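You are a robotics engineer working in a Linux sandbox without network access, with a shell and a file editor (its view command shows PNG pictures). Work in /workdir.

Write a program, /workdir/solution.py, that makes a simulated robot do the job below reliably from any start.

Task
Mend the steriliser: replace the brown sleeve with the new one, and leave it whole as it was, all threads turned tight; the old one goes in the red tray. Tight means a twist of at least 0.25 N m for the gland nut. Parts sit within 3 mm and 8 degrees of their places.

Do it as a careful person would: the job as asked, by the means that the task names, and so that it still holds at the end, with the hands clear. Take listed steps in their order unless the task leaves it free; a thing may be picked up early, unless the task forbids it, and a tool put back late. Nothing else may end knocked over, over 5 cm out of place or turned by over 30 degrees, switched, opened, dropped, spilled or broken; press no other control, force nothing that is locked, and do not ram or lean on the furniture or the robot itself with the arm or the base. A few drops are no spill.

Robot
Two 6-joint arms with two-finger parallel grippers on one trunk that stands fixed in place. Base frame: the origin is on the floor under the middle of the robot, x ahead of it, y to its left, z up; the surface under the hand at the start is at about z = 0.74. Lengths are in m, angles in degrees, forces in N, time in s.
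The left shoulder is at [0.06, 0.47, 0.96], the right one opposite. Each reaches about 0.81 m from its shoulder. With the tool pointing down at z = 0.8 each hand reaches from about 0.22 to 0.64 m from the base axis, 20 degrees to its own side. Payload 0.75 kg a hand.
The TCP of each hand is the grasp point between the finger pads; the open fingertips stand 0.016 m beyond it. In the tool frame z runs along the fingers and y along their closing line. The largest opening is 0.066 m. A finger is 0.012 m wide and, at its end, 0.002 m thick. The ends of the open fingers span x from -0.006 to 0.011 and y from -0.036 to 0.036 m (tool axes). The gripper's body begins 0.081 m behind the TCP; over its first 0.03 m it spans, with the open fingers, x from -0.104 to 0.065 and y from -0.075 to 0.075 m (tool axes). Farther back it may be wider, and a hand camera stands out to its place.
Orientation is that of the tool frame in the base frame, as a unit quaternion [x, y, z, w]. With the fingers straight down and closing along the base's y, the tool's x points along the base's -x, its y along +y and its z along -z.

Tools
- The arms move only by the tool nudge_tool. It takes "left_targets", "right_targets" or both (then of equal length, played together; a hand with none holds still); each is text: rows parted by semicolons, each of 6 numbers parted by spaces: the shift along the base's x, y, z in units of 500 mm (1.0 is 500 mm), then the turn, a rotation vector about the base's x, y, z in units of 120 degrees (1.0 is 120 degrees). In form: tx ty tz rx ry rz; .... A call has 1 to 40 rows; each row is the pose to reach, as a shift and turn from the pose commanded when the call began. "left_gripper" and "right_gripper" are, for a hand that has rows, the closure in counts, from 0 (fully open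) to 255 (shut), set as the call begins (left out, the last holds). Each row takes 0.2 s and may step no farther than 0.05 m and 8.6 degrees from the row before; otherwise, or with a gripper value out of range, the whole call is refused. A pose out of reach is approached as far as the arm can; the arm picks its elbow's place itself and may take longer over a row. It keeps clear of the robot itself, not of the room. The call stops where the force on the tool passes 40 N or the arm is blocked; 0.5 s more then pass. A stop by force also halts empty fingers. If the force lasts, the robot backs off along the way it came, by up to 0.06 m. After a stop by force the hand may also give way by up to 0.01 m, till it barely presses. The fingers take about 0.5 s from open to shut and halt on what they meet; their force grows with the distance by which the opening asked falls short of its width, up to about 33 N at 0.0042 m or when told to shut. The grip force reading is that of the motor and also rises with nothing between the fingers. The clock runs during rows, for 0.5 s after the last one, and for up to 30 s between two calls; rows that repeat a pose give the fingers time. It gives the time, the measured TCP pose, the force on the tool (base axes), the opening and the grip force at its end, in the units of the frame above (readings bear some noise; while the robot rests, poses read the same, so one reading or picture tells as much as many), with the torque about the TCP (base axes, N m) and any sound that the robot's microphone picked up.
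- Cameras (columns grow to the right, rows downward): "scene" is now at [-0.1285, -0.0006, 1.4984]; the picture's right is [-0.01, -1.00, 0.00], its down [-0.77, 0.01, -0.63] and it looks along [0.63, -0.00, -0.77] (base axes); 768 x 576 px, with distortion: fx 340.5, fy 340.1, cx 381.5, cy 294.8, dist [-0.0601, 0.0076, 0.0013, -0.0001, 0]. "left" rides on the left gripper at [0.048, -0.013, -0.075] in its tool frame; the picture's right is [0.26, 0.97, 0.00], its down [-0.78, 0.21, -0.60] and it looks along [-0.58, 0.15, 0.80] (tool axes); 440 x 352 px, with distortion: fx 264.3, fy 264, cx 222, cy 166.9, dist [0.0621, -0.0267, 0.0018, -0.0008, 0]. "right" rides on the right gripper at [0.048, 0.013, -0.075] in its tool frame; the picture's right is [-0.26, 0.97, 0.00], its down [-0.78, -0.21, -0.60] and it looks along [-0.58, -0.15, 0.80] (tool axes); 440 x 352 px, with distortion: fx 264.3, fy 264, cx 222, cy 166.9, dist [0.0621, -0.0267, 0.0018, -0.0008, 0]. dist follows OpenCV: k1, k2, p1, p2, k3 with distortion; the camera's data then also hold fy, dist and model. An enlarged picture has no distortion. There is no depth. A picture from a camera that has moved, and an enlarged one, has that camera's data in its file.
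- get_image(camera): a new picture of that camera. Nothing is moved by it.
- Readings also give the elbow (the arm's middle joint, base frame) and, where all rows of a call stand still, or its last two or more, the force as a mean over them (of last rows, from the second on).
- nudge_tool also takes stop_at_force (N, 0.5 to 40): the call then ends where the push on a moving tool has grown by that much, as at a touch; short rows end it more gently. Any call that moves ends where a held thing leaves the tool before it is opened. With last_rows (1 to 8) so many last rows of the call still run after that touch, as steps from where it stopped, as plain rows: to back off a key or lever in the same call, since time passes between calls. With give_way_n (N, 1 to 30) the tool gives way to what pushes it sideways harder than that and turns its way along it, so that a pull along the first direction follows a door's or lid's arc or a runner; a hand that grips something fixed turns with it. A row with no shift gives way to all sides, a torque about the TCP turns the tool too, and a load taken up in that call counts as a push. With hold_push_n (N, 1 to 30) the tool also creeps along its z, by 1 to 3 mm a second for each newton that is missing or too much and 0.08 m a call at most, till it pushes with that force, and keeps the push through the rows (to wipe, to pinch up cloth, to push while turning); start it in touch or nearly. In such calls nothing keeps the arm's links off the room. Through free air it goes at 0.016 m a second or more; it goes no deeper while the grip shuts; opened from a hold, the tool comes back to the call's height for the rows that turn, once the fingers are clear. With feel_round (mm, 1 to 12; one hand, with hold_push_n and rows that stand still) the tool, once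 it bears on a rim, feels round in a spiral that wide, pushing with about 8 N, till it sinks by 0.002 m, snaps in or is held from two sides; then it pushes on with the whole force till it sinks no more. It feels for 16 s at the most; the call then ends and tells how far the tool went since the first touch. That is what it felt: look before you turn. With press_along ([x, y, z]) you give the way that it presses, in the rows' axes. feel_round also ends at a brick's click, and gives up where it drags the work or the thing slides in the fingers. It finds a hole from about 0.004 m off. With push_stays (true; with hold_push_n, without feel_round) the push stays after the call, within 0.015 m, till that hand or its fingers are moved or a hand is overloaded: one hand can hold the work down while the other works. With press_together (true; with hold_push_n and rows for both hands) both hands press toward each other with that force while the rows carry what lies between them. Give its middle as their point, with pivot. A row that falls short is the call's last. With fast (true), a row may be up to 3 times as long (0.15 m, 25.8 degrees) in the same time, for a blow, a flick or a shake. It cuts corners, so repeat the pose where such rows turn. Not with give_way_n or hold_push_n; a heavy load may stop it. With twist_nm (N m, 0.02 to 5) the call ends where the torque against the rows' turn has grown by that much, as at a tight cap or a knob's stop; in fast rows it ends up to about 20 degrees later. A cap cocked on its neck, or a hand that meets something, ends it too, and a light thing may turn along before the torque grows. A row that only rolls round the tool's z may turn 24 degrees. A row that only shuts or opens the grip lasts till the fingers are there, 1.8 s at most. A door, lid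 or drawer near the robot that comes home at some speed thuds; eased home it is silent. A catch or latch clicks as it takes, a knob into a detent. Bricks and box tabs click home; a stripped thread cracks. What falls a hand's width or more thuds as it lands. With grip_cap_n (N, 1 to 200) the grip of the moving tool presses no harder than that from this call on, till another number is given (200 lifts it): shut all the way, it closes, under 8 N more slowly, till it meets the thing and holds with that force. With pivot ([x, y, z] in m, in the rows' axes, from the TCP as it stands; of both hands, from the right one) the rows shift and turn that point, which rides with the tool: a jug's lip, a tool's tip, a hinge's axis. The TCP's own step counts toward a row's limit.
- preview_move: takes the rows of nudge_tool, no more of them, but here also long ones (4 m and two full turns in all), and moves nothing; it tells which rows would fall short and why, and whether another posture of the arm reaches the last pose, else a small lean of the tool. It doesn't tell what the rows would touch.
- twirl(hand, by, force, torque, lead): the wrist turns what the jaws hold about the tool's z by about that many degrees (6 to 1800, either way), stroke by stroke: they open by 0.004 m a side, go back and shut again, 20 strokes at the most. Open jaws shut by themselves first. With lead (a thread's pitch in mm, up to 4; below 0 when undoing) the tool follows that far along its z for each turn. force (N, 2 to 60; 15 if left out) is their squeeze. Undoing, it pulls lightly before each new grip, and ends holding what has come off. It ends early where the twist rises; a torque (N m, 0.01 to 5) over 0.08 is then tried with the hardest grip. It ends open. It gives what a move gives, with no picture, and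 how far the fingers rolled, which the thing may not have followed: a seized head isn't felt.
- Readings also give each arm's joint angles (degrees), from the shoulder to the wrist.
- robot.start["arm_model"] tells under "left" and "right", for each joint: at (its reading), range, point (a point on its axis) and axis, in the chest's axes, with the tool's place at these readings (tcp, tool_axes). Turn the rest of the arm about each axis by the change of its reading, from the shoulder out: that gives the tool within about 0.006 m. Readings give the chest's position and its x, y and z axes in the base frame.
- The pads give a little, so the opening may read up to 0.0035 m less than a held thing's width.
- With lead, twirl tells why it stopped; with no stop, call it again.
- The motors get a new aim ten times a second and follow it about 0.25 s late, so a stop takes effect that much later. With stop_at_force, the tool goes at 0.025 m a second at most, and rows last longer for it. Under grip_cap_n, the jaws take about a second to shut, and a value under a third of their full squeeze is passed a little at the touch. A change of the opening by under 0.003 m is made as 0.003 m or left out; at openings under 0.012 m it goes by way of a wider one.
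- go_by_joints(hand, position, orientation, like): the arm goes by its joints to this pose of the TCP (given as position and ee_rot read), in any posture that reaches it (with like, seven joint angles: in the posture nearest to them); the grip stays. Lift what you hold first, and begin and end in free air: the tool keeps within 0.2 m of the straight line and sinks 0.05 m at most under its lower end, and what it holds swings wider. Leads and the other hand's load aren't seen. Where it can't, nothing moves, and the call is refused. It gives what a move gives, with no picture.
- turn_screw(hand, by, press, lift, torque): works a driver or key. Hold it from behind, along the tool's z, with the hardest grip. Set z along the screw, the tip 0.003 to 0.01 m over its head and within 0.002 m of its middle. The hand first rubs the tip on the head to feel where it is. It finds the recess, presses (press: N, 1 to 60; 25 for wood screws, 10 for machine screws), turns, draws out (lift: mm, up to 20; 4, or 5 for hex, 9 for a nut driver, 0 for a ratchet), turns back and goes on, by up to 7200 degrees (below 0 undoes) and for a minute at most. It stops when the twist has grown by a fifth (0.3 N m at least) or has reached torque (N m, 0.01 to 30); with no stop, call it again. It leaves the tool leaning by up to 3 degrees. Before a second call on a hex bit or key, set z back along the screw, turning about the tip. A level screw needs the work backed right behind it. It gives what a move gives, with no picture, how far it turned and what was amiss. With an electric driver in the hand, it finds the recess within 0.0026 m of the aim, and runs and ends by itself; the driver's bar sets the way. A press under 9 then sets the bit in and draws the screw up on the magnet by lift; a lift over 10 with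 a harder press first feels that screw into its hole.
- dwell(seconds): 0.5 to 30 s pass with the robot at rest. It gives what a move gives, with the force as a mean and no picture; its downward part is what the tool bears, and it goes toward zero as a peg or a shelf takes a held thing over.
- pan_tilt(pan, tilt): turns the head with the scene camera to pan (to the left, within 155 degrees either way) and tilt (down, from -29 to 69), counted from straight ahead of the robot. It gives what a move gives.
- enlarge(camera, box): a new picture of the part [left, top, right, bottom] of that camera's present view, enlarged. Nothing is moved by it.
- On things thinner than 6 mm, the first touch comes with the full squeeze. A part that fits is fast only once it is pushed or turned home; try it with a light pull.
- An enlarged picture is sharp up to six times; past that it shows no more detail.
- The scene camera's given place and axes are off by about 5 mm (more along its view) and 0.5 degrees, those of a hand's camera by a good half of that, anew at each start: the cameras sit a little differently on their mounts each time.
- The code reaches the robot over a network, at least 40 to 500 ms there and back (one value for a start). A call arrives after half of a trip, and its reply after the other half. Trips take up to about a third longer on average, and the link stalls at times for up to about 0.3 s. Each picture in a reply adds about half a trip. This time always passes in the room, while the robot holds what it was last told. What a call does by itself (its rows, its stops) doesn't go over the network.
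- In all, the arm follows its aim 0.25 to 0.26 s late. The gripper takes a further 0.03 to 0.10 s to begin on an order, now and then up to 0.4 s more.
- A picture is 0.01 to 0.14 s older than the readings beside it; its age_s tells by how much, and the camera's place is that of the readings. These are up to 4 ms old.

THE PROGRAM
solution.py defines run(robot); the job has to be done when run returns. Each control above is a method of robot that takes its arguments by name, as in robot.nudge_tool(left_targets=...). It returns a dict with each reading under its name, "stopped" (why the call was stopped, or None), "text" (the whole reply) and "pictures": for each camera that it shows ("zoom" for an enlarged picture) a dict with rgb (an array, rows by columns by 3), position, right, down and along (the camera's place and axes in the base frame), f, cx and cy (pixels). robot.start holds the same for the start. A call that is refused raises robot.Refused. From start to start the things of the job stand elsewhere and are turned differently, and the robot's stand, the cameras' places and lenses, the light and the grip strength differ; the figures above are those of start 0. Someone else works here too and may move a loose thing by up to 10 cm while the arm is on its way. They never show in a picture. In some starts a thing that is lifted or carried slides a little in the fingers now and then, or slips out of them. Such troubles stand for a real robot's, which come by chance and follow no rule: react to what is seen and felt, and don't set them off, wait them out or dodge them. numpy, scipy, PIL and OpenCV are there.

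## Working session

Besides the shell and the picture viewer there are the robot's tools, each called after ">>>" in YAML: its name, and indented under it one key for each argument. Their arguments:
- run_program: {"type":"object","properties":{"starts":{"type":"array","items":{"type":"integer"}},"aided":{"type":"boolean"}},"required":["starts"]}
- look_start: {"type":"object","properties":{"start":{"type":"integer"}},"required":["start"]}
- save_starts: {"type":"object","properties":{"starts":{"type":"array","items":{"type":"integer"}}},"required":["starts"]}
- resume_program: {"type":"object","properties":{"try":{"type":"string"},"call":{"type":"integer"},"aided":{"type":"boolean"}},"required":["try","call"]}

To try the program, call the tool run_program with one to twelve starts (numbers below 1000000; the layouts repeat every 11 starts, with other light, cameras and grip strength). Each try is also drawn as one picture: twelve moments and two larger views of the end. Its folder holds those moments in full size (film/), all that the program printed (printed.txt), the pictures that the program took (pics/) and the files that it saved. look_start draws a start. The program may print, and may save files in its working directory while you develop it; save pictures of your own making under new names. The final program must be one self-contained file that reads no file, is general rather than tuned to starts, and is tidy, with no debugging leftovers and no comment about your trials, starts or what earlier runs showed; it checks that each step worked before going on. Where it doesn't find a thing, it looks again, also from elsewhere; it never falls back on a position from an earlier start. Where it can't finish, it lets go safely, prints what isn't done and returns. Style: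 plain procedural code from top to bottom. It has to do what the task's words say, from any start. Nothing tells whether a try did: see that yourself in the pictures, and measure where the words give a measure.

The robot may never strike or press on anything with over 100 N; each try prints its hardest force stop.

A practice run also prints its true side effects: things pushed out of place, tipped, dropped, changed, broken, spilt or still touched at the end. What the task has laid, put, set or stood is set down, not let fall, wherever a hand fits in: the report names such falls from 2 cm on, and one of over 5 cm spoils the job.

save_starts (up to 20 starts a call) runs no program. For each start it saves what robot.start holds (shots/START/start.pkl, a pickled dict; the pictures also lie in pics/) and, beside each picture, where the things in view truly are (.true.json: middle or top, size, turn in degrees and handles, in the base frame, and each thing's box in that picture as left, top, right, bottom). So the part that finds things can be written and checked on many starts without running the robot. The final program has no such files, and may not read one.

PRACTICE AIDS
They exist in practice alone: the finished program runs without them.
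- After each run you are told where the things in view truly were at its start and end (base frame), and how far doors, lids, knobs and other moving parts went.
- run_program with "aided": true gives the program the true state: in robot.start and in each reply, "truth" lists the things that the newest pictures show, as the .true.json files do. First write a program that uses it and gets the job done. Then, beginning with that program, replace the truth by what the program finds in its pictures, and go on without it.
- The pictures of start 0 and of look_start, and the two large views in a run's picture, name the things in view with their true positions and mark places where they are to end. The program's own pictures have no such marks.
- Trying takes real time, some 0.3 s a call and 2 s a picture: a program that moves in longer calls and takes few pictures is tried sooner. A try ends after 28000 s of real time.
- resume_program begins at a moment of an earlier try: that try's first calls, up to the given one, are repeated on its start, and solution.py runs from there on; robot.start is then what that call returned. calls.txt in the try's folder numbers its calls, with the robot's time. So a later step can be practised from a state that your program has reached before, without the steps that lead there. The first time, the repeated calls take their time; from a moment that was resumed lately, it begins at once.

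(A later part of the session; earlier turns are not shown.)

```bash
cd /workdir; cat build.py; cat src/p1_geom.py src/p2*.py src/p3*.py
```

```text
import sys,glob,pickle,zlib,base64,re
# build.py [main.py [checkpoint.pkl]] | build.py final
parts=''.join(open(f).read() for f in sorted(glob.glob('/workdir/src/p[0-9]*.py')))
if sys.argv[1]=='final':
    out=''.join(l for l in parts.splitlines(True) if '#dbg' not in l)
else:
    out=parts+open('/workdir/src/dbg.py').read()
    if len(sys.argv)>2:
        st,calls,C=pickle.load(open(sys.argv[2],'rb'))
        for k in st:
            if isinstance(k,tuple) and k[0]=='lens' and hasattr(st[k]['rgb'],'shape'): st[k]['rgb']=st[k]['rgb'].shape
        out+='\nBLOB=%r\n'%base64.b64encode(zlib.compress(pickle.dumps((st,calls,C)))).decode(); print('resume at call',calls)
    out+='\n'+open(sys.argv[1]).read()
open('/workdir/solution.py','w').write(out); compile(out,'s','exec')
"""Replace the sleeve of a UV steriliser with two camera-guided arms.

All poses are 4x4 matrices in the board frame: the origin lies on the work
board under the steriliser's axis, x points away from the robot, z points up.
"""
from functools import lru_cache
from itertools import product

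import cv2
import numpy as np
from scipy.optimize import least_squares
from scipy.spatial import ConvexHull
from scipy.spatial.transform import Rotation

HANDS = ("left", "right")
JOINTS = [0, 1, 3, 4, 5, 6]
UP = np.array([0.0, 0.0, 1.0])
LEVER = np.array([1, 1, 1, 0.15, 0.15, 0.15])     # weighs turns against shifts
BOARD_HEIGHT = 0.75

S = {}      # all that the program has measured so far


class Trouble(Exception):
    """A step did not work or did not check out."""


# ------------------------------------------------------------------ geometry

def unit(v):
    return v / np.maximum(np.linalg.norm(v, axis=-1, keepdims=True), 1e-12)


def norm(v):
    return float(np.linalg.norm(v))


def rot(vector):
    return cv2.Rodrigues(np.asarray(vector, float))[0]


def rotvec(R):
    return Rotation.from_matrix(R[:3, :3]).as_rotvec()


def pose(p=(0, 0, 0), R=None):
    T = np.eye(4)
    T[:3, 3] = p
    if R is not None:
        T[:3, :3] = R
    return T


def small(x):
    """The pose made of a shift x[:3] and a rotation vector x[3:]."""
    return pose(x[:3], rot(x[3:6]))


def inv(T):
    return pose(-T[:3, :3].T @ T[:3, 3], T[:3, :3].T)


def carry(T, points):
    return np.asarray(points) @ T[:3, :3].T + T[:3, 3]


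def raised(T, height):
    return pose((0, 0, height)) @ T


def backed(T, distance):
    return T @ pose((0, 0, -distance))


def spun(T, degrees):
    return T @ pose(R=rot(UP * np.radians(degrees)))


def gap(A, B):
    """Shift and rotation vector, in the outer frame, that lead from A to B."""
    return np.r_[B[:3, 3] - A[:3, 3], rotvec(B[:3, :3] @ A[:3, :3].T)]


def between(A, B, share):
    g = gap(A, B) * share
    return pose(A[:3, 3] + g[:3], rot(g[3:]) @ A[:3, :3])


def squared_up(R):
    u, _, vt = np.linalg.svd(np.asarray(R, float))
    return u @ vt


def pointing(yaw, pitch, roll=0.0):
    """Tool axes: pitch 0 points down, pitch 90 points level along yaw."""
    lean = Rotation.from_euler("ZY", [yaw, -pitch], degrees=True).as_matrix()
    return lean @ np.diag([-1.0, 1.0, -1.0]) @ rot(UP * np.radians(roll))


def swing(a, b):
    """The shortest rotation that takes direction a to direction b."""
    axis = np.cross(a, b)
    return rot(unit(axis) * np.arctan2(norm(axis), np.dot(a, b)))


def laid_along(T, P):
    """Pose P, turned about its own axis so as to differ least from T."""
    return pose(P[:3, 3], swing(T[:3, 2], P[:3, 2]) @ T[:3, :3])


def tilt(T):
    return float(np.degrees(np.arccos(np.clip(T[2, 2], -1, 1))))


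def heading(v):
    return float(np.degrees(np.arctan2(v[1], v[0])))


# ---------------------------------------------------------------- kinematics

def read_arm_models(start):
    chest = pose(start["chest position"], squared_up(np.array(start["chest axes"]).T))
    for hand in HANDS:
        m = start["arm_model"][hand]
        S[hand] = dict(
            zero=np.radians(np.array(m["at"])[JOINTS]),
            limits=np.radians(np.array(m["range"])[JOINTS]),
            points=carry(chest, np.array(m["point"])[JOINTS]),
            axes=unit(np.array(m["axis"])[JOINTS]) @ chest[:3, :3].T,
            tool=chest @ pose(m["tcp"], squared_up(np.array(m["tool_axes"]).T)),
            offsets=np.zeros(6), mount=np.zeros(6), stand=np.zeros(6),
            slack=np.radians([0.13, 1.0, 0.35, 0.05, 0.08, 0.1]), sag=np.zeros(6))
        S[hand]["sense"] = -np.sign(S[hand]["axes"][5] @ S[hand]["tool"][:3, 2])
    take_reading(start)
    for hand in HANDS:
        S[hand]["aim"] = joints(hand)


def unfold(hand, q):
    """Tool pose, joint axes and joint places (base frame) for joint angles q."""
    arm = S[hand]
    T, axes, points = np.eye(4), [], []
    for axis, point, angle in zip(arm["axes"], arm["points"], q - arm["zero"]):
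        axes.append(T[:3, :3] @ axis)
        points.append(carry(T, point))
        R = rot(axis * angle)
        T = T @ pose(point - R @ point, R)
    return T @ arm["tool"], np.array(axes), np.array(points)


def chain(hand, q):
    """Tool pose (base frame) and Jacobian for joint angles q."""
    T, axes, points = unfold(hand, q)
    return T, np.vstack([np.cross(axes, T[:3, 3] - points).T, axes.T])


def take_reading(reply):
    """Note a reply; the joint angles are sharpened by the finer reading of the tool."""
    S["reading"] = reply
    for hand in HANDS:
        q = np.radians(np.array(reply[hand + "_joint angles"])[JOINTS])
        read = pose(reply[hand + "_position"], Rotation.from_quat(reply[hand + "_ee_rot"]).as_matrix())
        T, J = chain(hand, q)
        J, error = J * LEVER[:, None], gap(T, read) * LEVER
        S[hand].update(q=q + np.linalg.solve(J.T @ J + np.eye(6) * 3e-4, J.T @ error), read=read)


def joints(hand):
    return S[hand]["q"]


def footing(hand):
    """The base frame as this arm's calibration places it."""
    return small(S[hand]["stand"]) @ S["board"]


def true_pose(hand, q):
    return footing(hand) @ chain(hand, q + S[hand]["offsets"])[0]


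def tool(hand):
    return true_pose(hand, joints(hand))


def solve(hand, target, q):
    """Joint readings near q that put the tool truly at target, or None."""
    arm = S[hand]
    goal = inv(footing(hand)) @ target
    for _ in range(40):
        T, J = chain(hand, q + arm["offsets"])
        error, J = gap(T, goal) * LEVER, J * LEVER[:, None]
        if norm(error) < 2e-5:
            low, high = (arm["limits"] + np.radians([3, -3])).T
            bent = min(q[2], q[2] + arm["offsets"][2]) > np.radians(17)
            return q if bent and (q > low).all() and (q < high).all() else None
        step = np.linalg.solve(J.T @ J + np.eye(6) * 2e-6, J.T @ error)
        q = q + step * min(1.0, 0.35 / np.abs(step).max())
    return None


def posture(hand, target):
    """The posture with the elbow up and the wrist bent forward that reaches target, or None."""
    arm = S[hand]
    goal = inv(footing(hand)) @ target
    wrist = goal[:3, 3] - 0.2 * goal[:3, 2]
    if norm(wrist - arm["points"][1]) > 0.615:
        return None
    waist = np.radians(heading(wrist - arm["points"][1])) * np.sign(arm["axes"][0][2])
    q = np.array([waist, 0.2, 1.4, 0.0, 0.0, 0.0])
    T, axes, _ = unfold(hand, q)
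    along = np.sign(axes[3] @ T[:3, 2]) * axes[3]
    bend = np.cross(along, goal[:3, 2])
    q[4] = np.arctan2(norm(bend), along @ goal[:3, 2])
    q[3] = np.arctan2(np.cross(axes[4], bend) @ axes[3], axes[4] @ bend)
    T, J = chain(hand, q)
    q[5] = gap(T, goal)[3:] @ J[3:, 5]
    return solve(hand, target, q)


def shoulder(hand):
    return carry(S["board"], S[hand]["points"][1])


def reach_heading(hand, point):
    return heading(np.asarray(point) - shoulder(hand))


# -------------------------------------------------------------------- shapes
# A shape lists solid drums (x, y, radius, low, high), circles (x, y, radius,
# height), drums whose outline shows, rings (x, y, radius, height, thickness),
# straight edges and convex solids. A part's origin is the middle of its foot.

def shape_of(**lists):
    return dict(dict(drums=[], circles=[], outlines=[], rings=[], lines=[], hulls=[]), **lists)


def turned(drums, circles=(), outlines=None, rings=(), at=(0.0, 0.0)):
    lists = dict(drums=drums, circles=circles, outlines=drums if outlines is None else outlines, rings=rings)
    return shape_of(**{key: [at + item for item in items] for key, items in lists.items()})


def faces(corners):
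    return np.unique(ConvexHull(np.array(corners)).equations.round(7), axis=0)


def box(xs, ys, zs):
    return [[x, y, z] for x in xs for y in ys for z in zs]


def block(x, half_x, half_y, low, high, corner):
    lines = []
    for s in (1, -1):
        lines.append(([x + s * half_x, corner - half_y, high], [x + s * half_x, half_y - corner, high]))
        lines.append(([x - half_x + corner, s * half_y, high], [x + half_x - corner, s * half_y, high]))
    return shape_of(lines=lines, hulls=[faces(box((x - half_x, x + half_x), (-half_y, half_y), (low, high)))])


def joined(*shapes):
    return {key: sum((s[key] for s in shapes), []) for key in shapes[0]}


LAMP_CUP, SLEEVE_CUP = (-0.075, 0.175), (0.015, 0.150)
TRAY_OFFSET = (-0.030, -0.195)
TABLE = -0.01
TRAY_FLOOR = 0.004
PLINTH = (0.19, 0.83)       # how far forward and how high the robot's own stand reaches (base frame)

SLEEVE = turned([(0.0065, 0, 0.005), (0.0115, 0.005, 0.146)], [(0.0065, 0), (0.0115, 0.005), (0.0115, 0.146)],
                [(0.0115, 0.006, 0.124), (0.0115, 0.132, 0.145)], [(0.0135, 0.128, 0.0022)])
SHAPES = {
    "board": joined(
        block(-0.045, 0.1495, 0.2495, TABLE, 0.0, 0.015),
        turned([(0.018, 0, 0.059)], [(0.018, 0), (0.0117, 0.059)], at=LAMP_CUP),
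        turned([(0.018, 0, 0.059)], [(0.018, 0), (0.0118, 0.059)], at=SLEEVE_CUP),
        turned([(0.018, 0, 0.016)], outlines=[], at=(0.0, -0.11)),
        turned([(0.018, 0, 0.016)], outlines=[], at=(-0.08, -0.11))),
    "chamber": joined(
        block(0, 0.0492, 0.0643, 0.0, 0.0112, 0.004),
        turned([(0.025, 0.012, 0.124), (0.018, 0.124, 0.143)],
               [(0.025, 0.012), (0.025, 0.124), (0.018, 0.128), (0.0172, 0.145), (0.014, 0.145), (0.0125, 0.143)],
               [(0.025, 0.016, 0.122), (0.018, 0.129, 0.143)]),
        turned([(0.008, 0.1, 0.11)], outlines=[], at=(0.0, 0.043))),
    "tray": dict(block(0, 0.0992, 0.0443, 0.0, 0.029, 0.01), hulls=[]),
    "old sleeve": SLEEVE,
    "new sleeve": SLEEVE,
    "nut": turned([(0.0226, 0, 0.017), (0.0167, 0.017, 0.025)], [(0.0226, 0), (0.0226, 0.017), (0.0128, 0.026)]),
    "lamp": turned([(0.0075, 0.003, 0.132), (0.014, 0.132, 0.148)],
                   [(0.0045, 0), (0.0075, 0.003), (0.0075, 0.010), (0.014, 0.1325), (0.0135, 0.148)]),
    "cover": turned([(0.021, 0, 0.031)], [(0.021, 0), (0.019, 0.033)]),
}
# Height of each part's foot when it is fitted to the chamber, and how many parts go in before it.
SEATS = {"old sleeve": 0.019, "new sleeve": 0.019, "nut": 0.137, "lamp": 0.033, "cover": 0.154}
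ORDER = {"old sleeve": 0, "new sleeve": 0, "nut": 1, "lamp": 2, "cover": 3}
# Greatest radius and length of each part.
SIZES = {"old sleeve": (0.0155, 0.146), "new sleeve": (0.0155, 0.146), "nut": (0.0225, 0.026),
         "lamp": (0.014, 0.148), "cover": (0.021, 0.033), "chamber": (0.065, 0.187), "tray": (0.11, 0.03)}
CUPS = {"lamp": pose(LAMP_CUP + (0,)), "old sleeve": pose(SLEEVE_CUP + (0,)), "new sleeve": pose(SLEEVE_CUP + (0,))}
LYING = pose((-0.073, 0, 0.0113), rot((0, np.radians(88), 0)))      # a sleeve on its side, from under its middle
# How each part is held: its width, the opening beforehand, how far down it the fingertips reach,
# how far beyond the TCP its axis lies, and the angles between fingers and axis, the best first.
SLANTS = (40, 50, 30, 60, 75, 90)
GRIPS = {"old sleeve": dict(width=0.0215, open=0.05, tips=0.1335, depth=0.008, angles=SLANTS),
         "new sleeve": dict(width=0.0215, open=0.05, tips=0.1348, depth=0.008, angles=SLANTS),
         "lamp": dict(width=0.0266, open=0.05, tips=0.1325, depth=0.008, angles=SLANTS),
         "nut": dict(width=0.044, open=0.064, tips=0.0015, depth=0.006, angles=(0, 20, 35)),
         "cover": dict(width=0.0405, open=0.064, tips=0.005, depth=0.005, angles=(10, 0, 20, 35))}


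def grip_on(name, angle, flip):
    """The tool's pose in the frame of the part that it holds."""
    held, a = GRIPS[name], np.radians(angle)
    crossing = held["tips"] + (0.016 - held["depth"]) * np.cos(a) + 0.006 * np.sin(a)
    return backed(pose(UP * crossing, pointing(0, angle, flip)), held["depth"])


def finger_corners(width):
    return [[[x, s * (width / 2 + y), z] for z, xs, ys in (
        (0.016, (-0.006, 0.007), (0, 0.003)), (-0.040, (-0.033, 0.029), (0.012, 0.034)),
        (-0.081, (-0.022, 0.022), (0, 0.034))) for x in xs for y in ys] for s in (1, -1)]


# Corner points (tool frame) of the gripper's body, its bracket, its camera and the wrist.
BODY = [box((-0.04, 0.04), (-0.075, 0.075), (-0.081, -0.15)), box((-0.104, 0), (-0.04, 0.04), (-0.081, -0.14)),
        box((0, 0.068), (-0.04, 0.04), (-0.062, -0.12)), box((-0.045, 0.045), (-0.045, 0.045), (-0.15, -0.25))]
BODY_HULLS = [faces(corners) for corners in BODY]
HAND_SKIN = np.vstack(BODY + [np.random.default_rng(0).dirichlet([0.15] * len(corners), 80) @ corners
                              for corners in BODY + finger_corners(0.05)])
PLINTH_SHAPE = shape_of(hulls=[faces(box((-0.2, 0.2), (-0.6, 0.6), (0.7, 0.8)))])
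FOREARM = 0.036     # its radius
HAND_EYE, HAND_GAZE = np.array([0.048, 0, -0.075]), np.array([-0.6, 0, 0.8])    # a hand's camera, roughly


@lru_cache(None)
def finger_hulls(width):
    return [faces(corners) for corners in finger_corners(max(width, 0.0))]


def limbs(hand, q):
    """The upper arm and the forearm in posture q, each as (shape, pose)."""
    points = carry(footing(hand), unfold(hand, q + S[hand]["offsets"])[2])
    return [(shape_of(drums=[(0, 0, radius, 0, norm(b - a))]), pose(a, swing(UP, unit(b - a))))
            for a, b, radius in ((points[1], points[2], 0.05), (points[2], points[4], FOREARM))]


def arm_solids(hand, q, width, body=True):
    return [(shape_of(hulls=finger_hulls(width) + BODY_HULLS * body), true_pose(hand, q))] + limbs(hand, q)


def screens(camera):
    """What of the robot may block this camera's view."""
    return [(PLINTH_SHAPE, S["board"])] + [
        solid for hand in HANDS
        for solid in arm_solids(hand, joints(hand), round(opening(hand) - 0.002, 3), body=hand != camera)]


def hidden(points, eye, shape):
    """Which points the shape's solids hide from the eye (all in its frame)."""
    sight = eye - points
    out = np.zeros(len(points), bool)
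    skin = 0.0003
    for x, y, radius, low, high in shape["drums"]:
        p, d = points[:, :2] - (x, y), sight[:, :2]
        a, b = (d * d).sum(1) + 1e-15, (p * d).sum(1)
        square = b * b - a * ((p * p).sum(1) - (radius - skin) ** 2)
        root = np.sqrt(np.maximum(square, 0))
        caps = (np.array([[low + skin], [high - skin]]) - points[:, 2]) / (sight[:, 2] + 1e-12)
< truncated lines 381-398 >
..., 2, 60))
    return a + (b - a) * (np.arange(n)[:, None] + 0.5) / n, np.tile(unit(b - a), (n, 1))


def circle_points(x, y, radius, height, spacing):
    t = np.linspace(0, 2 * np.pi, int(np.clip(7 * radius / spacing, 12, 90)), endpoint=False)
    return np.c_[x + radius * np.cos(t), y + radius * np.sin(t), 0 * t + height], np.c_[-np.sin(t), np.cos(t), 0 * t]


def edges(shape, eye, spacing):
    """Points on the shape's edges that the eye sees, and the edges' directions."""
    found = [line_points(a, b, spacing) for a, b in shape["lines"]]
    found += [circle_points(*circle, spacing) for circle in shape["circles"]]
    for x, y, radius, low, high in shape["outlines"]:
        to_eye = np.r_[eye[:2] - (x, y), 0]
        k = min(radius / max(norm(to_eye), 1e-6), 0.99)
        for s in (1, -1):
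            foot = radius * (k * unit(to_eye) + s * np.sqrt(1 - k * k) * np.cross(UP, unit(to_eye))) + (x, y, 0)
            found.append(line_points(foot + UP * low, foot + UP * high, spacing))
    for x, y, radius, height, thickness in shape["rings"]:
        points, tangents = circle_points(x, y, radius, height, spacing)
        across = thickness * unit(np.cross(tangents, eye - points))
        found += [(points + across, tangents), (points - across, tangents)]
    points, tangents = (np.vstack(column) for column in zip(*found))
    seen = ~hidden(points, eye, shape)
    return points[seen], tangents[seen]


def skin_points(shape):
    """Points all over what stands out of a shape."""
    found = [line_points(a, b, 0.008) for a, b in shape["lines"] if a[2] > 0]
    for x, y, radius, low, high in shape["drums"]:
        heights = np.linspace(low, high, int((high - low) / 0.012) + 2)
        found += [circle_points(x, y, radius, z, 0.008) for z in heights] + [circle_points(x, y, 0.005, high, 1)]
    return np.vstack([points for points, _ in found])


SKINS = {name: skin_points(shape) for name, shape in SHAPES.items()}


# ------------------------------------------------------------ where things are
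# Each known thing rides on a parent: a hand, another thing, or the room (None).

def frame(name):
    if name is None:
        return np.eye(4)
    if name in HANDS:
        return tool(name)
    parent, P = S["things"][name]
    return frame(parent) @ P


def note(name, parent, T):
    S["things"][name] = (parent, inv(frame(parent)) @ T)


def seat(name):
    return frame("chamber") @ pose(UP * SEATS[name])


def mislay(name):
    """A part has left the fingers; a long one is looked for in its cup first."""
    del S["things"][name]
    if name in CUPS:
        note(name, "board", CUPS[name])


def parent_of(name):
    return S["things"][name][0] if name in S["things"] else "unknown"


def riders(name):
    return [rider for rider, (parent, _) in S["things"].items() if parent == name]


def family(name):
    return [name] + [member for rider in riders(name) for member in family(rider)]


def other(hand):
    return HANDS[1 - HANDS.index(hand)]


def load(hand):
    """The name of what the hand holds, or None."""
    return next(iter(riders(hand)), None)


def at_rest(but=()):
    return [name for name in S["things"] if name not in but and parent_of(name) not in HANDS]


def placed(names, origin=None):
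    return [(SHAPES[name], inv(frame(origin)) @ frame(name)) for name in names]


def arm_skin(hand, q):
    """Points all over the hand and the forearm in posture q."""
    shape, P = limbs(hand, q)[1]
    return np.vstack([carry(true_pose(hand, q), HAND_SKIN), carry(P, skin_points(shape)[::3])])


def obstacles(but=(), hands=()):
    return np.vstack([carry(frame(name), SKINS[name]) for name in at_rest(but)]
                     + [arm_skin(hand, joints(hand)) for hand in hands]
                     + [carry(frame(name), SKINS[name]) for hand in hands for name in riders(hand)])


def ends(name, P=None):
    return carry(frame(name) if P is None else P, [(0, 0, 0), (0, 0, SIZES[name][1])])


def ground(points):
    """Height of the surface under these points."""
    points = np.asarray(points, float)
    height = np.full(points.shape[:-1], TABLE)
    for name, middle, half, top in (("board", (-0.045, 0), (0.15, 0.25), 0.0),
                                    ("tray", (0, 0), (0.1, 0.045), TRAY_FLOOR),
                                    ("chamber", (0, 0), (0.05, 0.065), 0.012)):
        P = frame(name)
        height = np.where((np.abs(carry(inv(P), points)[..., :2] - middle) < half).all(-1), top + P[2, 3], height)
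    return height


def plinth_room(T):
    """How far a hand at T, in the base frame, keeps off the robot's own stand."""
    return (carry(T, HAND_SKIN)[:, ::2] - PLINTH).max(1).min()


def hand_room(T, width, points):
    """How far a hand at T keeps off the points, the ground and the plinth; fingers may come closer."""
    local, rooms = carry(inv(T), points), [plinth_room(inv(S["board"]) @ T)]
    for hulls, corners, spare in ((finger_hulls(width), finger_corners(width), 0.012), (BODY_HULLS, BODY, 0)):
        corners = carry(T, np.vstack(corners))
        above = (corners[:, 2] - ground(corners)).min()
        rooms += [(local @ planes[:, :3].T + planes[:, 3]).max(1).min() + spare for planes in hulls]
        rooms.append(4 * (above + 0.009) if spare else above)
    return min(rooms)


def drum_room(radius, length, P, points):
    local = carry(inv(P), points)
    return np.maximum(np.hypot(*local[:, :2].T) - radius, np.abs(local[:, 2] - length / 2) - length / 2).min()


def part_room(name, P, points):
    """How far a part at P keeps off the points."""
    return drum_room(*SIZES[name], P, points)


def arm_room(hand, q, width, points):
    """How far the hand and the forearm keep off the points in posture q.

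    The robot guards its plinth by the pose that it reads, so that pose must be clear too.
    """
    shape, P = limbs(hand, q)[1]
    return min(hand_room(true_pose(hand, q), width, points), plinth_room(chain(hand, q)[0]),
               drum_room(FOREARM, shape["drums"][0][4], P, points))


# -------------------------------------------------------------------- vision

def make_view(shot, camera):
    """A picture with its lens, its true pose and what of the robot may block it."""
    read = pose(shot["position"], squared_up(np.array([shot[k] for k in ("right", "down", "along")]).T))
    view = dict(camera=camera, rgb=shot["rgb"], read=read,
                focal=np.array([shot["f"], shot.get("fy", shot["f"])]),
                centre=np.array([shot["cx"], shot["cy"]]) - 0.5,
                dist=np.array(shot.get("dist", np.zeros(5)), float), screens=screens(camera))
    view["smooth"] = cv2.GaussianBlur(16 * np.sqrt(view["rgb"].astype(np.float32) + 4), (0, 0), 0.9)
    if camera == "scene":
        view["pose"] = S["board"] @ read @ S["head"]
    else:
        view["joints"] = joints(camera)
        view["eye"] = inv(S[camera]["read"]) @ read
        view["pose"] = tool(camera) @ view["eye"] @ small(S[camera]["mount"])
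    keep(view)  #dbg
    return view


def picture(camera):
    reply = S["robot"].get_image(camera=camera)
    told(reply)  #dbg
    view = make_view(reply["pictures"][camera], camera)
    S["lens", camera] = view
    return view


def lens_now(camera):
    """The camera's whole field of view from where it is now."""
    lens = dict(S["lens", camera])
    if camera != "scene":
        lens["pose"] = tool(camera) @ lens["eye"] @ small(S[camera]["mount"])
    return lens


def head_blocked(points, solids):
    """The share of the points that the solids hide from the scene camera."""
    return float(blocked(points, S["lens", "scene"]["pose"][:3, 3], solids).mean())


def close_up(camera, points, margin=0.02):
    """An enlarged picture that shows the given points."""
    lens = lens_now(camera)
    points = np.atleast_2d(points)
    pixels = project(lens, points)
    size = np.array(lens["rgb"].shape[1::-1])
    spare = margin * lens["focal"][0] / norm(points.mean(0) - lens["pose"][:3, 3])
    share = np.clip(((np.ptp(pixels, axis=0) + 2 * spare) / size).max(), 1 / 6, 0.95)
    half = share * size / 2
    middle = np.clip((pixels.min(0) + pixels.max(0)) / 2, half, size - half)
    reply = S["robot"].enlarge(camera=camera, box=[int(v) for v in np.r_[middle - half, middle + half]])
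    told(reply)  #dbg
    return make_view(reply["pictures"]["zoom"], camera)


def to_pixels(view, local):
    depth = np.maximum(local[..., 2], 1e-3)
    x, y = local[..., 0] / depth, local[..., 1] / depth
    k1, k2, p1, p2, _ = view["dist"]
    r2 = np.minimum(x * x + y * y, 2.5)
    gain = 1 + k1 * r2 + k2 * r2 * r2
    bent = np.stack([x * gain + 2 * p1 * x * y + p2 * (r2 + 2 * x * x),
                     y * gain + 2 * p2 * x * y + p1 * (r2 + 2 * y * y)], -1)
    return view["centre"] + view["focal"] * bent


def project(view, points):
    return to_pixels(view, carry(inv(view["pose"]), points))


def at_height(view, pixels, height):
    """The points at this height that the pixels show."""
    K = np.array([[view["focal"][0], 0, view["centre"][0]], [0, view["focal"][1], view["centre"][1]], [0, 0, 1]])
    xy = cv2.undistortPoints(np.array(pixels, float).reshape(-1, 1, 2), K, view["dist"])[:, 0]
    rays, eye = np.c_[xy, np.ones(len(xy))] @ view["pose"][:3, :3].T, view["pose"][:3, 3]
    points = eye + rays * ((height - eye[2]) / np.minimum(rays[:, 2], -0.01))[:, None]
    return points.reshape(np.shape(pixels)[:-1] + (3,))


def inside(view, pixels, border=3):
    return (pixels > border).all(-1) & (pixels < np.array(view["rgb"].shape[1::-1]) - 1 - border).all(-1)


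def visible_edges(view, things, T, blockers):
    """Edge points of things (shape, pose) under the common pose T that this view shows."""
    eye = view["pose"][:3, 3]
    scale = view["focal"][0] / norm(eye - (T @ things[0][1])[:3, 3])
    things = [(shape, T @ P) for shape, P in things]
    points, tangents = [], []
    for i, (shape, P) in enumerate(things):
        p, t = edges(shape, carry(inv(P), eye), max(5 / scale, 0.0008))
        p, t = carry(P, p), t @ P[:3, :3].T
        others = things[:i] + things[i + 1:] + blockers + view["screens"]
        seen = inside(view, project(view, p)) & ~blocked(p, eye, others)
        points.append(p[seen])
        tangents.append(t[seen])
    points, tangents = np.vstack(points), np.vstack(tangents)
    pixels = project(view, points)
    along = unit(project(view, points + 2e-4 * tangents) - pixels)
    return points, pixels, np.c_[along[:, 1], -along[:, 0]], scale


def nearest_edges(view, pixels, normals, reach):
    """How far along each normal the likeliest edge lies, and how clear it is."""
    steps = np.arange(-np.ceil(2 * reach) - 1, np.ceil(2 * reach) + 2) / 2
    total = 0
    for side in (-2, 0, 2):
        at = (pixels + side * normals[:, ::-1] * (-1, 1))[:, None] + steps[None, :, None] * normals[:, None]
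        total = total + cv2.remap(view["smooth"], at.astype(np.float32), None, cv2.INTER_LINEAR,
                                  borderMode=cv2.BORDER_REPLICATE)
    slope = np.sqrt((((total[:, 2:] - total[:, :-2]) / 3) ** 2).mean(2))
    peaks = np.where((slope[:, 1:-1] >= slope[:, :-2]) & (slope[:, 1:-1] >= slope[:, 2:]), slope[:, 1:-1], 0)
    steps = steps[2:-2]
    best = np.argmax(np.sqrt(peaks) * np.exp(-(steps / reach) ** 2), 1)
    rows = np.arange(len(best))
    a, b, c = (slope[rows, best + k] for k in range(3))
    fine = np.clip(0.5 * (a - c) / np.minimum(a - 2 * b + c, -1e-6), -1, 1)
    return steps[best] + fine / 2, np.clip((peaks[rows, best] - 0.8) / 3, 0, 1)


def fit(things, views, T, prior, reaches, blockers=()):
    """Move pose T till the things' edges lie on those in the views.

    prior(T) gives residuals for what else is known; reaches are the search
    widths in metres. Returns the pose and the share of edges that were found;
    each view keeps under "found" how clearly it shows each of its edge points.
    """
    for reach in reaches:
        matches = []
        for view in views:
            view["found"] = np.zeros(0)
            points, pixels, normals, scale = visible_edges(view, things, T, list(blockers))
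            if len(points) > 5:
                width = float(np.clip(reach * scale, 2.5, 40))
                shift, weight = nearest_edges(view, pixels, normals, width)
                matches.append((view, carry(inv(T), points), pixels + shift[:, None] * normals,
                                normals, weight, max(width / 5, 0.6), max(1.0, 0.0004 * scale)))
        if not matches:
            return T, 0.0

        def misses(P):
            return [((project(m[0], carry(P, m[1])) - m[2]) * m[3]).sum(1) for m in matches]

        def residuals(x):
            P = T @ small(x)
            parts = [m[4] * np.sign(r) * np.sqrt(np.log1p((r / m[5]) ** 2)) for m, r in zip(matches, misses(P))]
            return np.concatenate(parts + [prior(P)])

        T = T @ small(least_squares(residuals, np.zeros(6), x_scale=[1e-3] * 3 + [1e-2] * 3, max_nfev=15).x)
        for m, r in zip(matches, misses(T)):
            m[0]["found"] = (np.abs(r) < m[6]) * m[4]
    drawn(things, views, T, blockers, 0)  #dbg
    return T, float(np.concatenate([view["found"] for view in views]).mean())


def near(P, shift, degrees, about=None):
    """A prior: the pose lies about so far from P, counted in the frame about."""
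    about = pose(P[:3, 3]) if about is None else about
    spread = np.r_[np.broadcast_to(shift, 3), np.radians(np.broadcast_to(degrees, 3))]
    before, after = inv(about), inv(P) @ about
    return lambda T: gap(np.eye(4), before @ T @ after) / spread


def edge_maps(view, blur):
    """Edge strength in eight directions, above that of the surroundings."""
    dx, dy = (cv2.Sobel(view["smooth"], -1, a, b) / 8 for a, b in ((1, 0), (0, 1)))
    maps = []
    for angle in np.arange(8) * np.pi / 8:
        strength = np.minimum(np.sqrt(((dx * np.cos(angle) + dy * np.sin(angle)) ** 2).mean(2)), 6).astype(np.float32)
        maps.append(cv2.GaussianBlur(strength, (0, 0), blur) - cv2.GaussianBlur(strength, (0, 0), 5 * blur))
    return np.array(maps)


def edge_scores(view, maps, pixels, normals):
    bins = np.round(np.arctan2(normals[..., 1], normals[..., 0]) * 8 / np.pi).astype(int) % 8
    ok = inside(view, pixels)
    at = np.round(pixels * ok[..., None]).astype(int)
    return maps[bins, at[..., 1], at[..., 0]] * ok


def blobs(view, colour):
    """Middles and areas of the red or blue patches in a view, largest first."""
    rgb = cv2.GaussianBlur(view["rgb"], (0, 0), 1.0).astype(float)
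    cast = np.median(rgb.reshape(-1, 3), axis=0) + 1
    r, g, b = np.moveaxis(rgb * cast.mean() / cast, -1, 0)
    mask = (r > 1.9 * np.maximum(g, b) + 8) if colour == "red" else (b > 1.6 * r + 8) & (b > 1.15 * g)
    _, _, stats, middles = cv2.connectedComponentsWithStats(mask.astype(np.uint8))
    order = 1 + np.argsort(-stats[1:, 4])
    return [(middles[i], stats[i, 4]) for i in order if stats[i, 4] > 8]
```

```bash
cd /workdir; cat src/p7*.py src/p8*.py
```

```text
# ------------------------------------------------------------------- planning

BACK = 0.06             # the hand comes and goes along its fingers, from this far
LEAST_ROOM = 0.007
# Where parts may be put aside: on the near half of the board, or on the table to its left.
SPOTS = list(product((-0.1, -0.13, -0.16), np.arange(-0.12, 0.21, 0.03))) + [(-0.09, 0.31), (-0.02, 0.3)]


def most_lean(name):
    """Short parts may lean a little while they are lifted off or lowered on."""
    return 12 if SIZES[name][1] < 0.05 else 0


def places_for(name, where):
    """Poses at which a part may be left, each with a cost, the cheapest first."""
    if where == "chamber":
        return [(0, seat(name))]
    if where == "tray":
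        return [(0, spun(raised(frame("tray"), TRAY_FLOOR), turn) @ LYING) for turn in (0, 180)]
    points, ways, places = obstacles(but=[name]), [(0, np.eye(4)), (30, pose(UP * 0.012))], []
    if name in CUPS:
        places = [] if taken(name, CUPS[name]) else [(0, CUPS[name])]
        ways = [(5, spun(np.eye(4), turn) @ LYING) for turn in (0, 90, 180, 270) if name != "lamp"]
    for (x, y), (cost, way) in product(SPOTS, ways):
        level = TABLE if y > 0.25 else 0.0
        P = pose((x, y, level)) @ way
        room = part_room(name, P, points)
        in_sight = not head_blocked(ends(name, P) * (1, 1, 0) + (-0.03, 0, level), [(PLINTH_SHAPE, S["board"])])
        if room > 0.025 and in_sight and np.abs(ground(ends(name, P)) - level).max() < 0.001:
            places.append((cost + max(0.06 - room, 0) * 60 + abs(y) * 4 + 2 * (y > 0.25), P))
    return sorted(places, key=lambda place: place[0])


def rise_for(name, P, points):
    """How far a part at P must rise to be free."""
    return next((h for h in np.arange(0.03, 0.22, 0.005) if part_room(name, raised(P, h), points) > 0.011), 0.22)


def best_stance(hand, name, places, grip):
    """The best way for a hand with this grip to take or leave a part at one of the places."""
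    everything, width, best = obstacles(but=[name]), GRIPS[name]["open"], dict(cost=np.inf)
    for place_cost, place in places:
        if place_cost + 1 > best["cost"]:
            break
        rise = rise_for(name, place, everything)
        if name in CUPS and tilt(place) < 45 and grip[2, 3] < min(rise, 0.125):
            continue
        points = everything[np.linalg.norm((everything - place[:3, 3])[:, :2], axis=1) < 0.3]
        for turn in range(0, 360, 10):
            P = spun(place, turn)
            T = P @ grip
            if abs(T[2, 1]) > 0.5 or T[2, 2] > 0.1 or hand_room(T, width, points[::5]) < LEAST_ROOM:
                continue
            q, failures = posture(hand, T), sum(norm(gap(T, X) * LEVER) < 0.04 for X in S["failed"])
            cost = place_cost + strain(q) + (T[2, 1] / 0.25) ** 2 + (min(T[0, 2], 0) / 0.2) ** 2 + 2 * failures
            if cost >= best["cost"] or failures > 2:
                continue
            passing = (backed(T, BACK / 2), backed(T, BACK), raised(T, rise / 2))
            room = min(arm_room(hand, q, width, everything), *(hand_room(X, width, points) for X in passing))
            if room < LEAST_ROOM:
                continue
            back = eased(hand, backed(T, BACK), q)
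            high = eased(hand, raised(T, rise), q, most_lean(name), P[:3, 3] + UP * rise)
            cost += (strain(back) + strain(high)) / 2
            cost += (max(0.03 - room, 0) / 0.01) ** 2 + (max(0.015 - room, 0) / 0.002) ** 2
            if cost < best["cost"] and rise > 0.05:
                cost += 3 * head_blocked(carry(raised(P, rise), along_axis(-0.03, 0.05)), arm_solids(hand, high, width))
            if cost < best["cost"]:
                best = dict(cost=cost, hand=hand, grip=grip, place=P, rise=rise, back=back, high=high)
    return best


def plan(name, where):
    """The hand and grip with which a part is best taken and brought there, or None."""
    P, places, best = frame(name), places_for(name, where), (np.inf, None)
    screwed = (name, parent_of(name)) == ("nut", "chamber")
    shifts = (0, 0.04, 0.08, 0.11) if "sleeve" in name and tilt(P) > 75 else (0,)
    for shift, (rank, angle), flip, hand in product(shifts, enumerate(GRIPS[name]["angles"]), (0, 180), HANDS):
        cost = 100 * shift + 0.5 * rank + flip / 120 + ((90 - angle) / 12) ** 2 * (15 < tilt(P) < 75)
        if cost < best[0] and not (angle == 0 and flip or angle and screwed):
            grip = raised(grip_on(name, angle, flip), -shift)
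            take = best_stance(hand, name, [(0, P)], grip)
            if cost + take["cost"] < best[0]:
                cost += take["cost"] + best_stance(hand, name, places, grip)["cost"]
                if cost < best[0]:
                    best = (cost, take)
                    say("plan", name, where, hand, angle, flip, shift, cost, take["cost"], np.degrees(take["high"]))  #dbg
    return best[1]


# ------------------------------------------------------------------- handling

def hand_height(hand):
    return tool(hand)[2, 3]


def push(hand, distance):
    """Aim this far below where the hand is; upward if below 0."""
    return glide(hand, raised(tool(hand), -distance), step=0.003, free=False, relax=False)


def ease_off(hand):
    glide(hand, raised(tool(hand), 0.0005), free=False)


def glide_to(hand, q, **options):
    if q is None:
        raise Trouble("the %s arm cannot reach a pose that it needs" % hand)
    if glide(hand, true_pose(hand, q), **options)["stopped"]:
        raise Trouble("the %s hand met something" % hand)


def spot(hand, name, grip):
    """Where the hand's own camera sees the part that it is about to take."""
    top = min(SIZES[name][1], grip[2, 3] + 0.012)
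    view = close_up(hand, carry(frame(name), along_axis(max(top - 0.06, -0.015), top)), 0.025)
    if parent_of(name) == "chamber":
        T, share = match("chamber", [view], 0.002, 0.15)
        T = T @ inv(frame("chamber")) @ frame(name)
    else:
        T, share = match(name, [view], (0.003, 0.003, 0.0015), 0.7)
    if share < (0.3 if norm(T[:3, 3] - frame(name)[:3, 3]) < 0.005 else 0.45):
        raise Trouble("the %s is not where it was" % name)
    return T


def shut_on(hand, name):
    fingers(hand, 0)
    if not -0.005 < opening(hand) - GRIPS[name]["width"] < 0.009:
        raise Trouble("the fingers missed the %s" % name)


def approach(name, stance):
    """Bring the open fingers round a part. Gives its pose as the hand's camera saw it."""
    hand, grip, P = stance["hand"], stance["grip"], stance["place"]
    S["trying"] = [P @ grip]
    rest(other(hand))
    fingers(hand, GRIPS[name]["open"])
    travel(hand, stance["back"])
    P = laid_along(P, spot(hand, name, grip))
    glide_to(hand, eased(hand, backed(P @ grip, 0.025), joints(hand)), step=0.01)
    P = laid_along(P, spot(hand, name, grip))
    glide_to(hand, solve(hand, P @ grip, joints(hand)), step=0.005)
    settle(hand, P @ grip, within=(0.001, 0.001, 0.0013), tries=6)
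    return P


def withdraw(hand):
    glide_to(hand, eased(hand, backed(tool(hand), BACK), joints(hand), 32), step=0.012)


def pick(name, stance):
    """Take a part and lift it free."""
    hand, grip, P = stance["hand"], stance["grip"], approach(name, stance)
    if name == "nut" and parent_of(name) == "chamber":
        unscrew(hand, P)
        P = tool(hand) @ inv(grip)
    else:
        shut_on(hand, name)
        closing = tool(hand)[:3, 1]
        P = pose(closing * (closing @ (tool(hand)[:3, 3] - carry(P, UP * grip[2, 3])))) @ P
    S["fast"].discard(name)
    note(name, hand, P)
    S["grip"] = grip
    top = stance["place"][:3, 3] + UP * stance["rise"]
    lifted = raised(tool(hand), top[2] - P[2, 3])
    glide_to(hand, eased(hand, lifted, joints(hand), most_lean(name), top), step=0.008, free=False)


def check_hold(hand, cameras, shift=0.004, pivot=4.0):
    """Measure how the part sits in the fingers, where it may have slid a little. Tells whether it was seen."""
    name, views = load(hand), []
    for camera in cameras:
        if camera != "scene" and other(hand) in cameras:
            sight_line = [carry(frame(name), UP * min(SIZES[name][1], 0.08)), carry(frame("chamber"), UP * 0.115)]
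            views.append(register(close_up(camera, sight_line, 0.02)))
        else:
            views.append(close_up(camera, ends(name), 0.025))
    about = backed(tool(hand), -GRIPS[name]["depth"])
    T, share = match(name, views, (shift, 0.002, shift), (0.8, pivot, 0.8), about)
    if share < 0.45:
        far, far_share = match(name, views, (0.008, 0.002, 0.008), (1.5, 14, 1.5), about)
        if far_share > share + 0.08:
            T, share = far, far_share
    slide = gap(S["grip"], inv(T) @ tool(hand))
    seen = share > 0.3 and norm(slide[:3]) < 0.016 and norm(slide[3:]) < np.radians(25)
    say("slide", slide * ([1000] * 3 + [57.3] * 3), seen)  #dbg
    if seen:
        note(name, hand, T)
    return seen


def carrying_to(hand, P):
    """The tool pose that puts the hand's load at P, turned as it is."""
    name = load(hand)
    return laid_along(frame(name), P) @ inv(S["things"][name][1])


def line_up(hand, P, cameras):
    """Hold the load at P, by the pictures."""
    name = load(hand)
    seen, hold = check_hold(hand, cameras), S["things"][name]
    for _ in range(4):
        q = eased(hand, carrying_to(hand, P), joints(hand), most_lean(name), P[:3, 3])
        glide_to(hand, q, step=0.01)
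        settle(hand, true_pose(hand, q), S["things"][name][1][:3, 3], tries=3)
        S["things"][name] = hold
        seen = check_hold(hand, cameras, 0.002, 1.5) or seen
        miss = gap(frame(name), laid_along(frame(name), P))
        say("line up", name, miss * ([1000] * 3 + [57.3] * 3))  #dbg
        if norm(miss[:2]) < 0.0012 and np.degrees(norm(miss[3:])) < 1.2 + most_lean(name):
            break
    if not seen:
        raise Trouble("the %s cannot be seen in the fingers" % name)


def lower(hand, P):
    """Lower the load to P, feeling round if it catches. Tells whether it got there."""
    target = carrying_to(hand, P)
    for deeper, radius in ((0, 0), (0.004, 0), (0, 0.002), (0.009, 0), (0, 0.003)):
        far = hand_height(hand) - target[2, 3] > 0.035
        if radius and not far:
            turns = np.radians(np.arange(0, 361, 45))
            around = [pose((radius * np.cos(a), radius * np.sin(a), -0.003)) @ target for a in turns]
            path = [solve(hand, T, joints(hand)) for T in around + [raised(target, -0.003)]]
            if all(q is not None for q in path):
                follow(hand, [joints(hand)] + path, free=False, relax=False)
        else:
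            glide(hand, raised(target, -deeper), step=0.004, free=False, relax=False,
                  **(dict(stop_at_force=20) if far else {}))
        say("lower", (hand_height(hand) - target[2, 3]) * 1000)  #dbg
        if hand_height(hand) - target[2, 3] < 0.004:
            return True
    return False


def insert(hand, P, rise, cameras):
    """Line the load up above P and lower it there."""
    name, above = load(hand), raised(P, rise)
    for _ in range(3):
        line_up(hand, above, cameras)
        if (rise < 0.05 or lower(hand, raised(above, -0.028))) and lower(hand, P):
            return
        glide_to(hand, eased(hand, carrying_to(hand, above), joints(hand), most_lean(name), above[:3, 3]),
                 step=0.008, free=False)
    raise Trouble("the %s does not go in" % name)


def put(hand, where):
    """Leave the hand's load in the chamber, in the tray or aside; elsewhere only if there is no other way."""
    name, cameras = load(hand), ["scene", hand]
    check_hold(hand, cameras)
    for where in (where, "aside", "chamber"):
        stance = best_stance(hand, name, places_for(name, where), inv(S["things"][name][1]))
        if stance["cost"] < np.inf:
            break
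    else:
        raise Trouble("there is no way to set the %s down" % name)
    P, rise = stance["place"], stance["rise"]
    S["trying"] = [P @ stance["grip"]]
    travel(hand, stance["high"])
    if where != "aside" and has_moved(where, cameras):
        raise Trouble("the %s is not where it was" % where)
    if where == "chamber":
        if watch(other(hand), carry(frame("chamber"), UP * 0.17), [arm_skin(hand, joints(hand)) - UP * rise]):
            unseen = head_blocked(carry(raised(P, rise), along_axis(0, 0.04)), screens("scene"))
            cameras = [hand if unseen > 0.5 else "scene", other(hand)]
        loose = {"nut": THREAD, "cover": 0.001}.get(name, 0)
        P = raised(P, loose)
        insert(hand, P, rise - loose, cameras)
    elif name in CUPS and tilt(P) < 45:
        insert(hand, P, rise, cameras)
    else:
        check_hold(hand, cameras)
        glide_to(hand, solve(hand, carrying_to(hand, raised(P, 0.012)), joints(hand)), step=0.01)
        settle(hand, carrying_to(hand, raised(P, 0.012)), within=(0.002, 0.002, 0.004), tries=2)
        lower(hand, P)
    if (name, where) == ("cover", "chamber"):
        press_cover(hand)
    else:
        push(hand, np.clip(frame(name)[2, 3] - P[2, 3], 0, 0.004) * (name != "nut") + 0.002)
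    ease_off(hand)
    note(name, "chamber" if where == "chamber" else "board", laid_along(frame(name), P))
    fingers(hand, GRIPS[name]["open"])
    withdraw(hand)


def press_cover(hand):
    """Press the cover till it snaps home."""
    for depth in (0.012, 0.018, 0.024, 0.03, 0.038):
        reply = push(hand, depth)
        if "snap" in reply["text"] or "click" in reply["text"] or force(hand)[2] > 33:
            S["fast"].add("cover")
            return
        if reply["stopped"]:
            return


# ---------------------------------------------------------------- the gland nut

STROKE = 160        # the wrist turns from this angle on one side to the same on the other
PITCH = 0.002
THREAD = 0.006      # how far the nut travels on its thread


def twist(hand):
    return S["reading"][hand + "_torque"][2]


def grip_nut(hand, foot, angle):
    """Turn the open hand to this angle and take the nut whose foot is at that point."""
    turn_wrist(hand, angle)
    settle(hand, laid_along(tool(hand), pose(foot) @ grip_on("nut", 0, 0)), within=(0.0012, 0.0012, 0.0024))
    shut_on(hand, "nut")


def break_loose(hand):
    """Undo the tight nut a little, pressing down so that the chamber stays put."""
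    for press in (0.002, 0.006):
        push(hand, press)
        turn_wrist(hand, rolled(hand, joints(hand)) + 18)
        if abs(twist(hand)) < 0.2:
            return
    raise Trouble("the nut does not turn")


def unscrew(hand, P):
    """Undo the nut stroke by stroke, drawing it up lightly, till a light pull frees it."""
    foot, undone = P[:3, 3].copy(), frame("nut")[2, 3] - seat("nut")[2, 3]
    for _ in range(9):
        grip_nut(hand, foot, -STROKE)
        if undone < 0.0017:
            break_loose(hand)
        S["fast"].discard("nut")
        push(hand, -0.002)
        turn_wrist(hand, STROKE)
        rise = min(PITCH * 2 * STROKE / 360, THREAD - undone)
        foot[2], undone = foot[2] + rise, undone + rise
        if undone > THREAD - 1e-6:
            before = hand_height(hand)
            push(hand, -0.007)
            say("pull", (hand_height(hand) - before) * 1000, force(hand))  #dbg
            if hand_height(hand) - before + 0.00035 * force(hand)[2] > 0:
                return
        ease_off(hand)
        fingers(hand, GRIPS["nut"]["open"])
    raise Trouble("the nut does not come off")


def tighten(stance):
    """Run the nut down its thread and tighten it in small steps."""
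    hand, above = stance["hand"], np.clip(frame("nut")[2, 3] - seat("nut")[2, 3], 0, THREAD)
    home = approach("nut", stance)[:3, 3] - UP * above
    for _ in range(8):
        grip_nut(hand, home + UP * max(above, 0), STROKE)
        push(hand, 0.002)
        snug = turn_wrist(hand, np.linspace(STROKE, -STROKE, 37)[1:], twist_nm=0.12)["stopped"]
        above -= PITCH * (STROKE - rolled(hand, joints(hand))) / 360
        twists = [twist(hand)]
        if snug and above < 0.002:
            while max(twists) < 0.36 and len(twists) < 16 and rolled(hand, joints(hand)) > -167:
                turn_wrist(hand, rolled(hand, S[hand]["aim"]) - 3)
                twists.append(twist(hand))
        say("screw", above * 1000, twists)  #dbg
        ease_off(hand)
        note("nut", "chamber", raised(seat("nut"), max(above, 0)))
        fingers(hand, GRIPS["nut"]["open"])
        if above < 0.002 and max(twists) > 0.33:
            S["fast"].add("nut")
            break
    withdraw(hand)


# -------------------------------------------------------------------- the job

STEPS = [("cover", "aside", "take the cover off"),
         ("lamp", "aside", "take the lamp out"),
         ("nut", "aside", "undo the gland nut"),
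         ("old sleeve", "tray", "lay the brown sleeve in the red tray"),
         ("new sleeve", "chamber", "fit the new sleeve"),
         ("nut", "chamber", "tighten the gland nut"),
         ("lamp", "chamber", "put the lamp back"),
         ("cover", "chamber", "press the cover on"),
         ("old sleeve", "tray", "see that the brown sleeve still lies in the tray")]


def arrived(name, where):
    if where == "chamber":
        home = parent_of(name) == "chamber" and norm(frame(name)[:3, 3] - seat(name)[:3, 3]) < 0.0025
        return home and (name in S["fast"] or name not in ("nut", "cover"))
    if where == "tray":
        inside_tray = (np.abs(carry(inv(frame("tray")), ends(name))) < (0.1, 0.045, 0.03)).all()
        return parent_of(name) == "board" and inside_tray
    return parent_of(name) == "board"


def back_off(hand):
    """Lift a hand's load free, or open an empty hand and draw it out from among the things."""
    name = load(hand)
    if name and part_room(name, frame(name), obstacles()) < 0.008:
        lifted = raised(tool(hand), rise_for(name, frame(name), obstacles()))
        glide_to(hand, eased(hand, lifted, joints(hand), most_lean(name)), step=0.008, free=False)
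    elif not name and hand_height(hand) < 0.25:
        if S["reading"][hand + "_grip_force"] > 5 or opening(hand) < 0.043:
            ease_off(hand)
            fingers(hand, min(opening(hand) + 0.03, 0.066))
        withdraw(hand)
    if not name:
        fingers(hand, 0.066)
    anchor(hand)


def look_round(name, afresh):
    """Clear the view, and measure all that this step needs or has to keep off."""
    for hand in HANDS:
        if not load(hand):
            rest(hand)
    locate_fixture("chamber")
    locate_fixture("tray")
    if parent_of(name) not in HANDS:
        for part in GRIPS:
            if part == name or parent_of(part) == "board" and part != "old sleeve":
                locate(part, afresh and part == name and parent_of(name) == "board")


def advance(name, where):
    """Do what takes a part nearer to its place."""
    if parent_of(name) not in HANDS:
        stance = plan(name, where) or plan(name, "aside")
        if stance is None:
            raise Trouble("the %s cannot be reached" % name)
        if name == "nut" and parent_of(name) == where:
            tighten(stance)
            return
        pick(name, stance)
    put(parent_of(name), where)


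def bring(name, where):
    """Bring a part to its place, and look till it is seen to be there; stances that fail are shunned."""
    troubled, S["failed"] = False, []
    for _ in range(10):
        afresh, troubled, S["trying"] = troubled, False, []
        try:
            if afresh:
                for hand in HANDS:
                    back_off(hand)
            look_round(name, afresh)
            if arrived(name, where):
                return
            advance(name, where)
        except Trouble as trouble:
            troubled = True
            S["failed"] += S["trying"]
            print("Trying again:", trouble)
            say("TROUBLE", trouble)  #dbg
            checkpoint("t%d" % D["calls"])  #dbg
    raise Trouble("the %s did not get to its place" % name)


def give_up(hand):
    """Set down what the hand holds and take the hand away."""
    S["failed"] = []
    for _ in range(3):
        try:
            back_off(hand)
            if load(hand):
                put(hand, "aside")
            rest(hand)
            return
        except Trouble as trouble:
            print("The %s hand is not clear yet: %s" % (hand, trouble))


def run(robot):
    done = 0
    try:
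        get_ready(robot)
        locate("new sleeve")
        for name, where, _ in STEPS:
            bring(name, where)
            done += 1
        print("The steriliser is mended.")
    except Trouble as trouble:
        print("Stopped:", trouble)
        print("Not done:", "; ".join(step[2] for step in STEPS[done:]))
        for hand in HANDS:
            give_up(hand)
```

```bash
cd /workdir; grep -n -E "#3(2[0-9]|3[0-9]|4[0-9]) " runs/038_start71/out.txt | cut -c1-230; echo; n=$(grep -n "#325 " runs/038_start71/out.txt | head -1 | cut -d: -f1); sed -n "${n},$((n+45))p" runs/038_start71/out.txt | grep -v "^  #" | cut -c1-200
```

```text
528:  #320 t602 nudge_ l  p [-16.9 298.1   6.2] F [3.5, -0.6, 6.6] Tz 0.1 o 0.0647 0.0
530:  #321 t604 nudge_ l  p [-18.  299.2   6.3] F [3.0, -1.5, 2.8] Tz 0.1 o 0.0647 0.0
532:  #322 t606 nudge_ l {'left_gripper': 255, 'grip_cap_n': 200} p [-18.2 299.3   6.2] F [3.4, -2.0, 3.6] Tz 0.01 o 0.0446 28.2
533:  #323 t609 nudge_ l  p [-19.1 299.9  39.4] F [0.7, 0.1, -1.7] Tz 0.0 o 0.0446 27.7
537:  #326 t617 nudge_ l  p [ -2.8   0.9 188.3] F [-4.9, 6.8, -2.4] Tz 0.03 o 0.0445 27.4
540:  #328 t624 nudge_ r  p [  48.5 -170.1  212.1] F [-2.4, -0.4, -0.6] Tz 0.07 o 0.0499 0.1
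545:  #331 t627 nudge_ l  p [ -0.7  -2.3 193.6] F [2.2, -4.9, 0.6] Tz 0.02 o 0.0445 27.2
547:  #332 t629 nudge_ l  p [ -1.6  -2.  195.1] F [1.0, -2.1, -0.7] Tz 0.01 o 0.0445 27.9
549:  #333 t630 nudge_ l  p [ -1.3  -2.2 197.6] F [-3.5, 4.3, -1.5] Tz -0.04 o 0.0445 27.5
551:  #334 t632 nudge_ l  p [ -2.1  -0.6 193. ] F [5.7, -7.4, 0.9] Tz -0.01 o 0.0445 27.1
557:  #337 t637 nudge_ l  p [ -1.4  -1.5 160.3] F [4.9, -8.1, 7.3] Tz 0.04 o 0.0445 27.3 stops so far: 1, the hardest at 40 N stopped in row 10 (left hand): the force on the tool passed its limit at 40 N (the readings are from aft
558:  #338 t638 go_by_ l  p [ -1.4  -1.4 161.2] F [-5.7, 8.7, -3.1] Tz 0.0 o 0.0445 27.2 stops so far: 1, the hardest at 40 N
560:  #339 t639 nudge_ l  p [ -1.2  -1.7 160.4] F [5.3, -8.3, 8.3] Tz -0.01 o 0.0445 27.2 stops so far: 1, the hardest at 40 N
561:  #340 t640 nudge_ l  p [ -1.2  -1.9 162.1] F [-6.1, 8.8, -2.9] Tz 0.0 o 0.0445 27.5 stops so far: 1, the hardest at 40 N
562:  #341 t642 nudge_ l {'left_gripper': 7, 'grip_cap_n': 200} p [ -1.2  -2.7 163.2] F [-0.7, 0.4, 0.8] Tz 0.01 o 0.0644 0.1 stops so far: 1, the hardest at 40 N
563:  #342 t644 nudge_ l  p [ -0.5  -4.3 222.4] F [6.2, -8.1, 1.7] Tz 0.0 o 0.0644 0.1 stops so far: 1, the hardest at 40 N
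565:  #343 t649 nudge_ l  p [-125.6  430.5  371.9] F [-0.4, -1.2, 3.0] Tz 0.02 o 0.0644 0.1 stops so far: 1, the hardest at 40 N
567:  #344 t654 nudge_ r  p [-123.7 -454.5  366.7] F [0.4, 0.6, 0.9] Tz -0.02 o 0.0499 0.1 stops so far: 1, the hardest at 40 N
sed: -e expression #1, char 1: unknown command: ','
```

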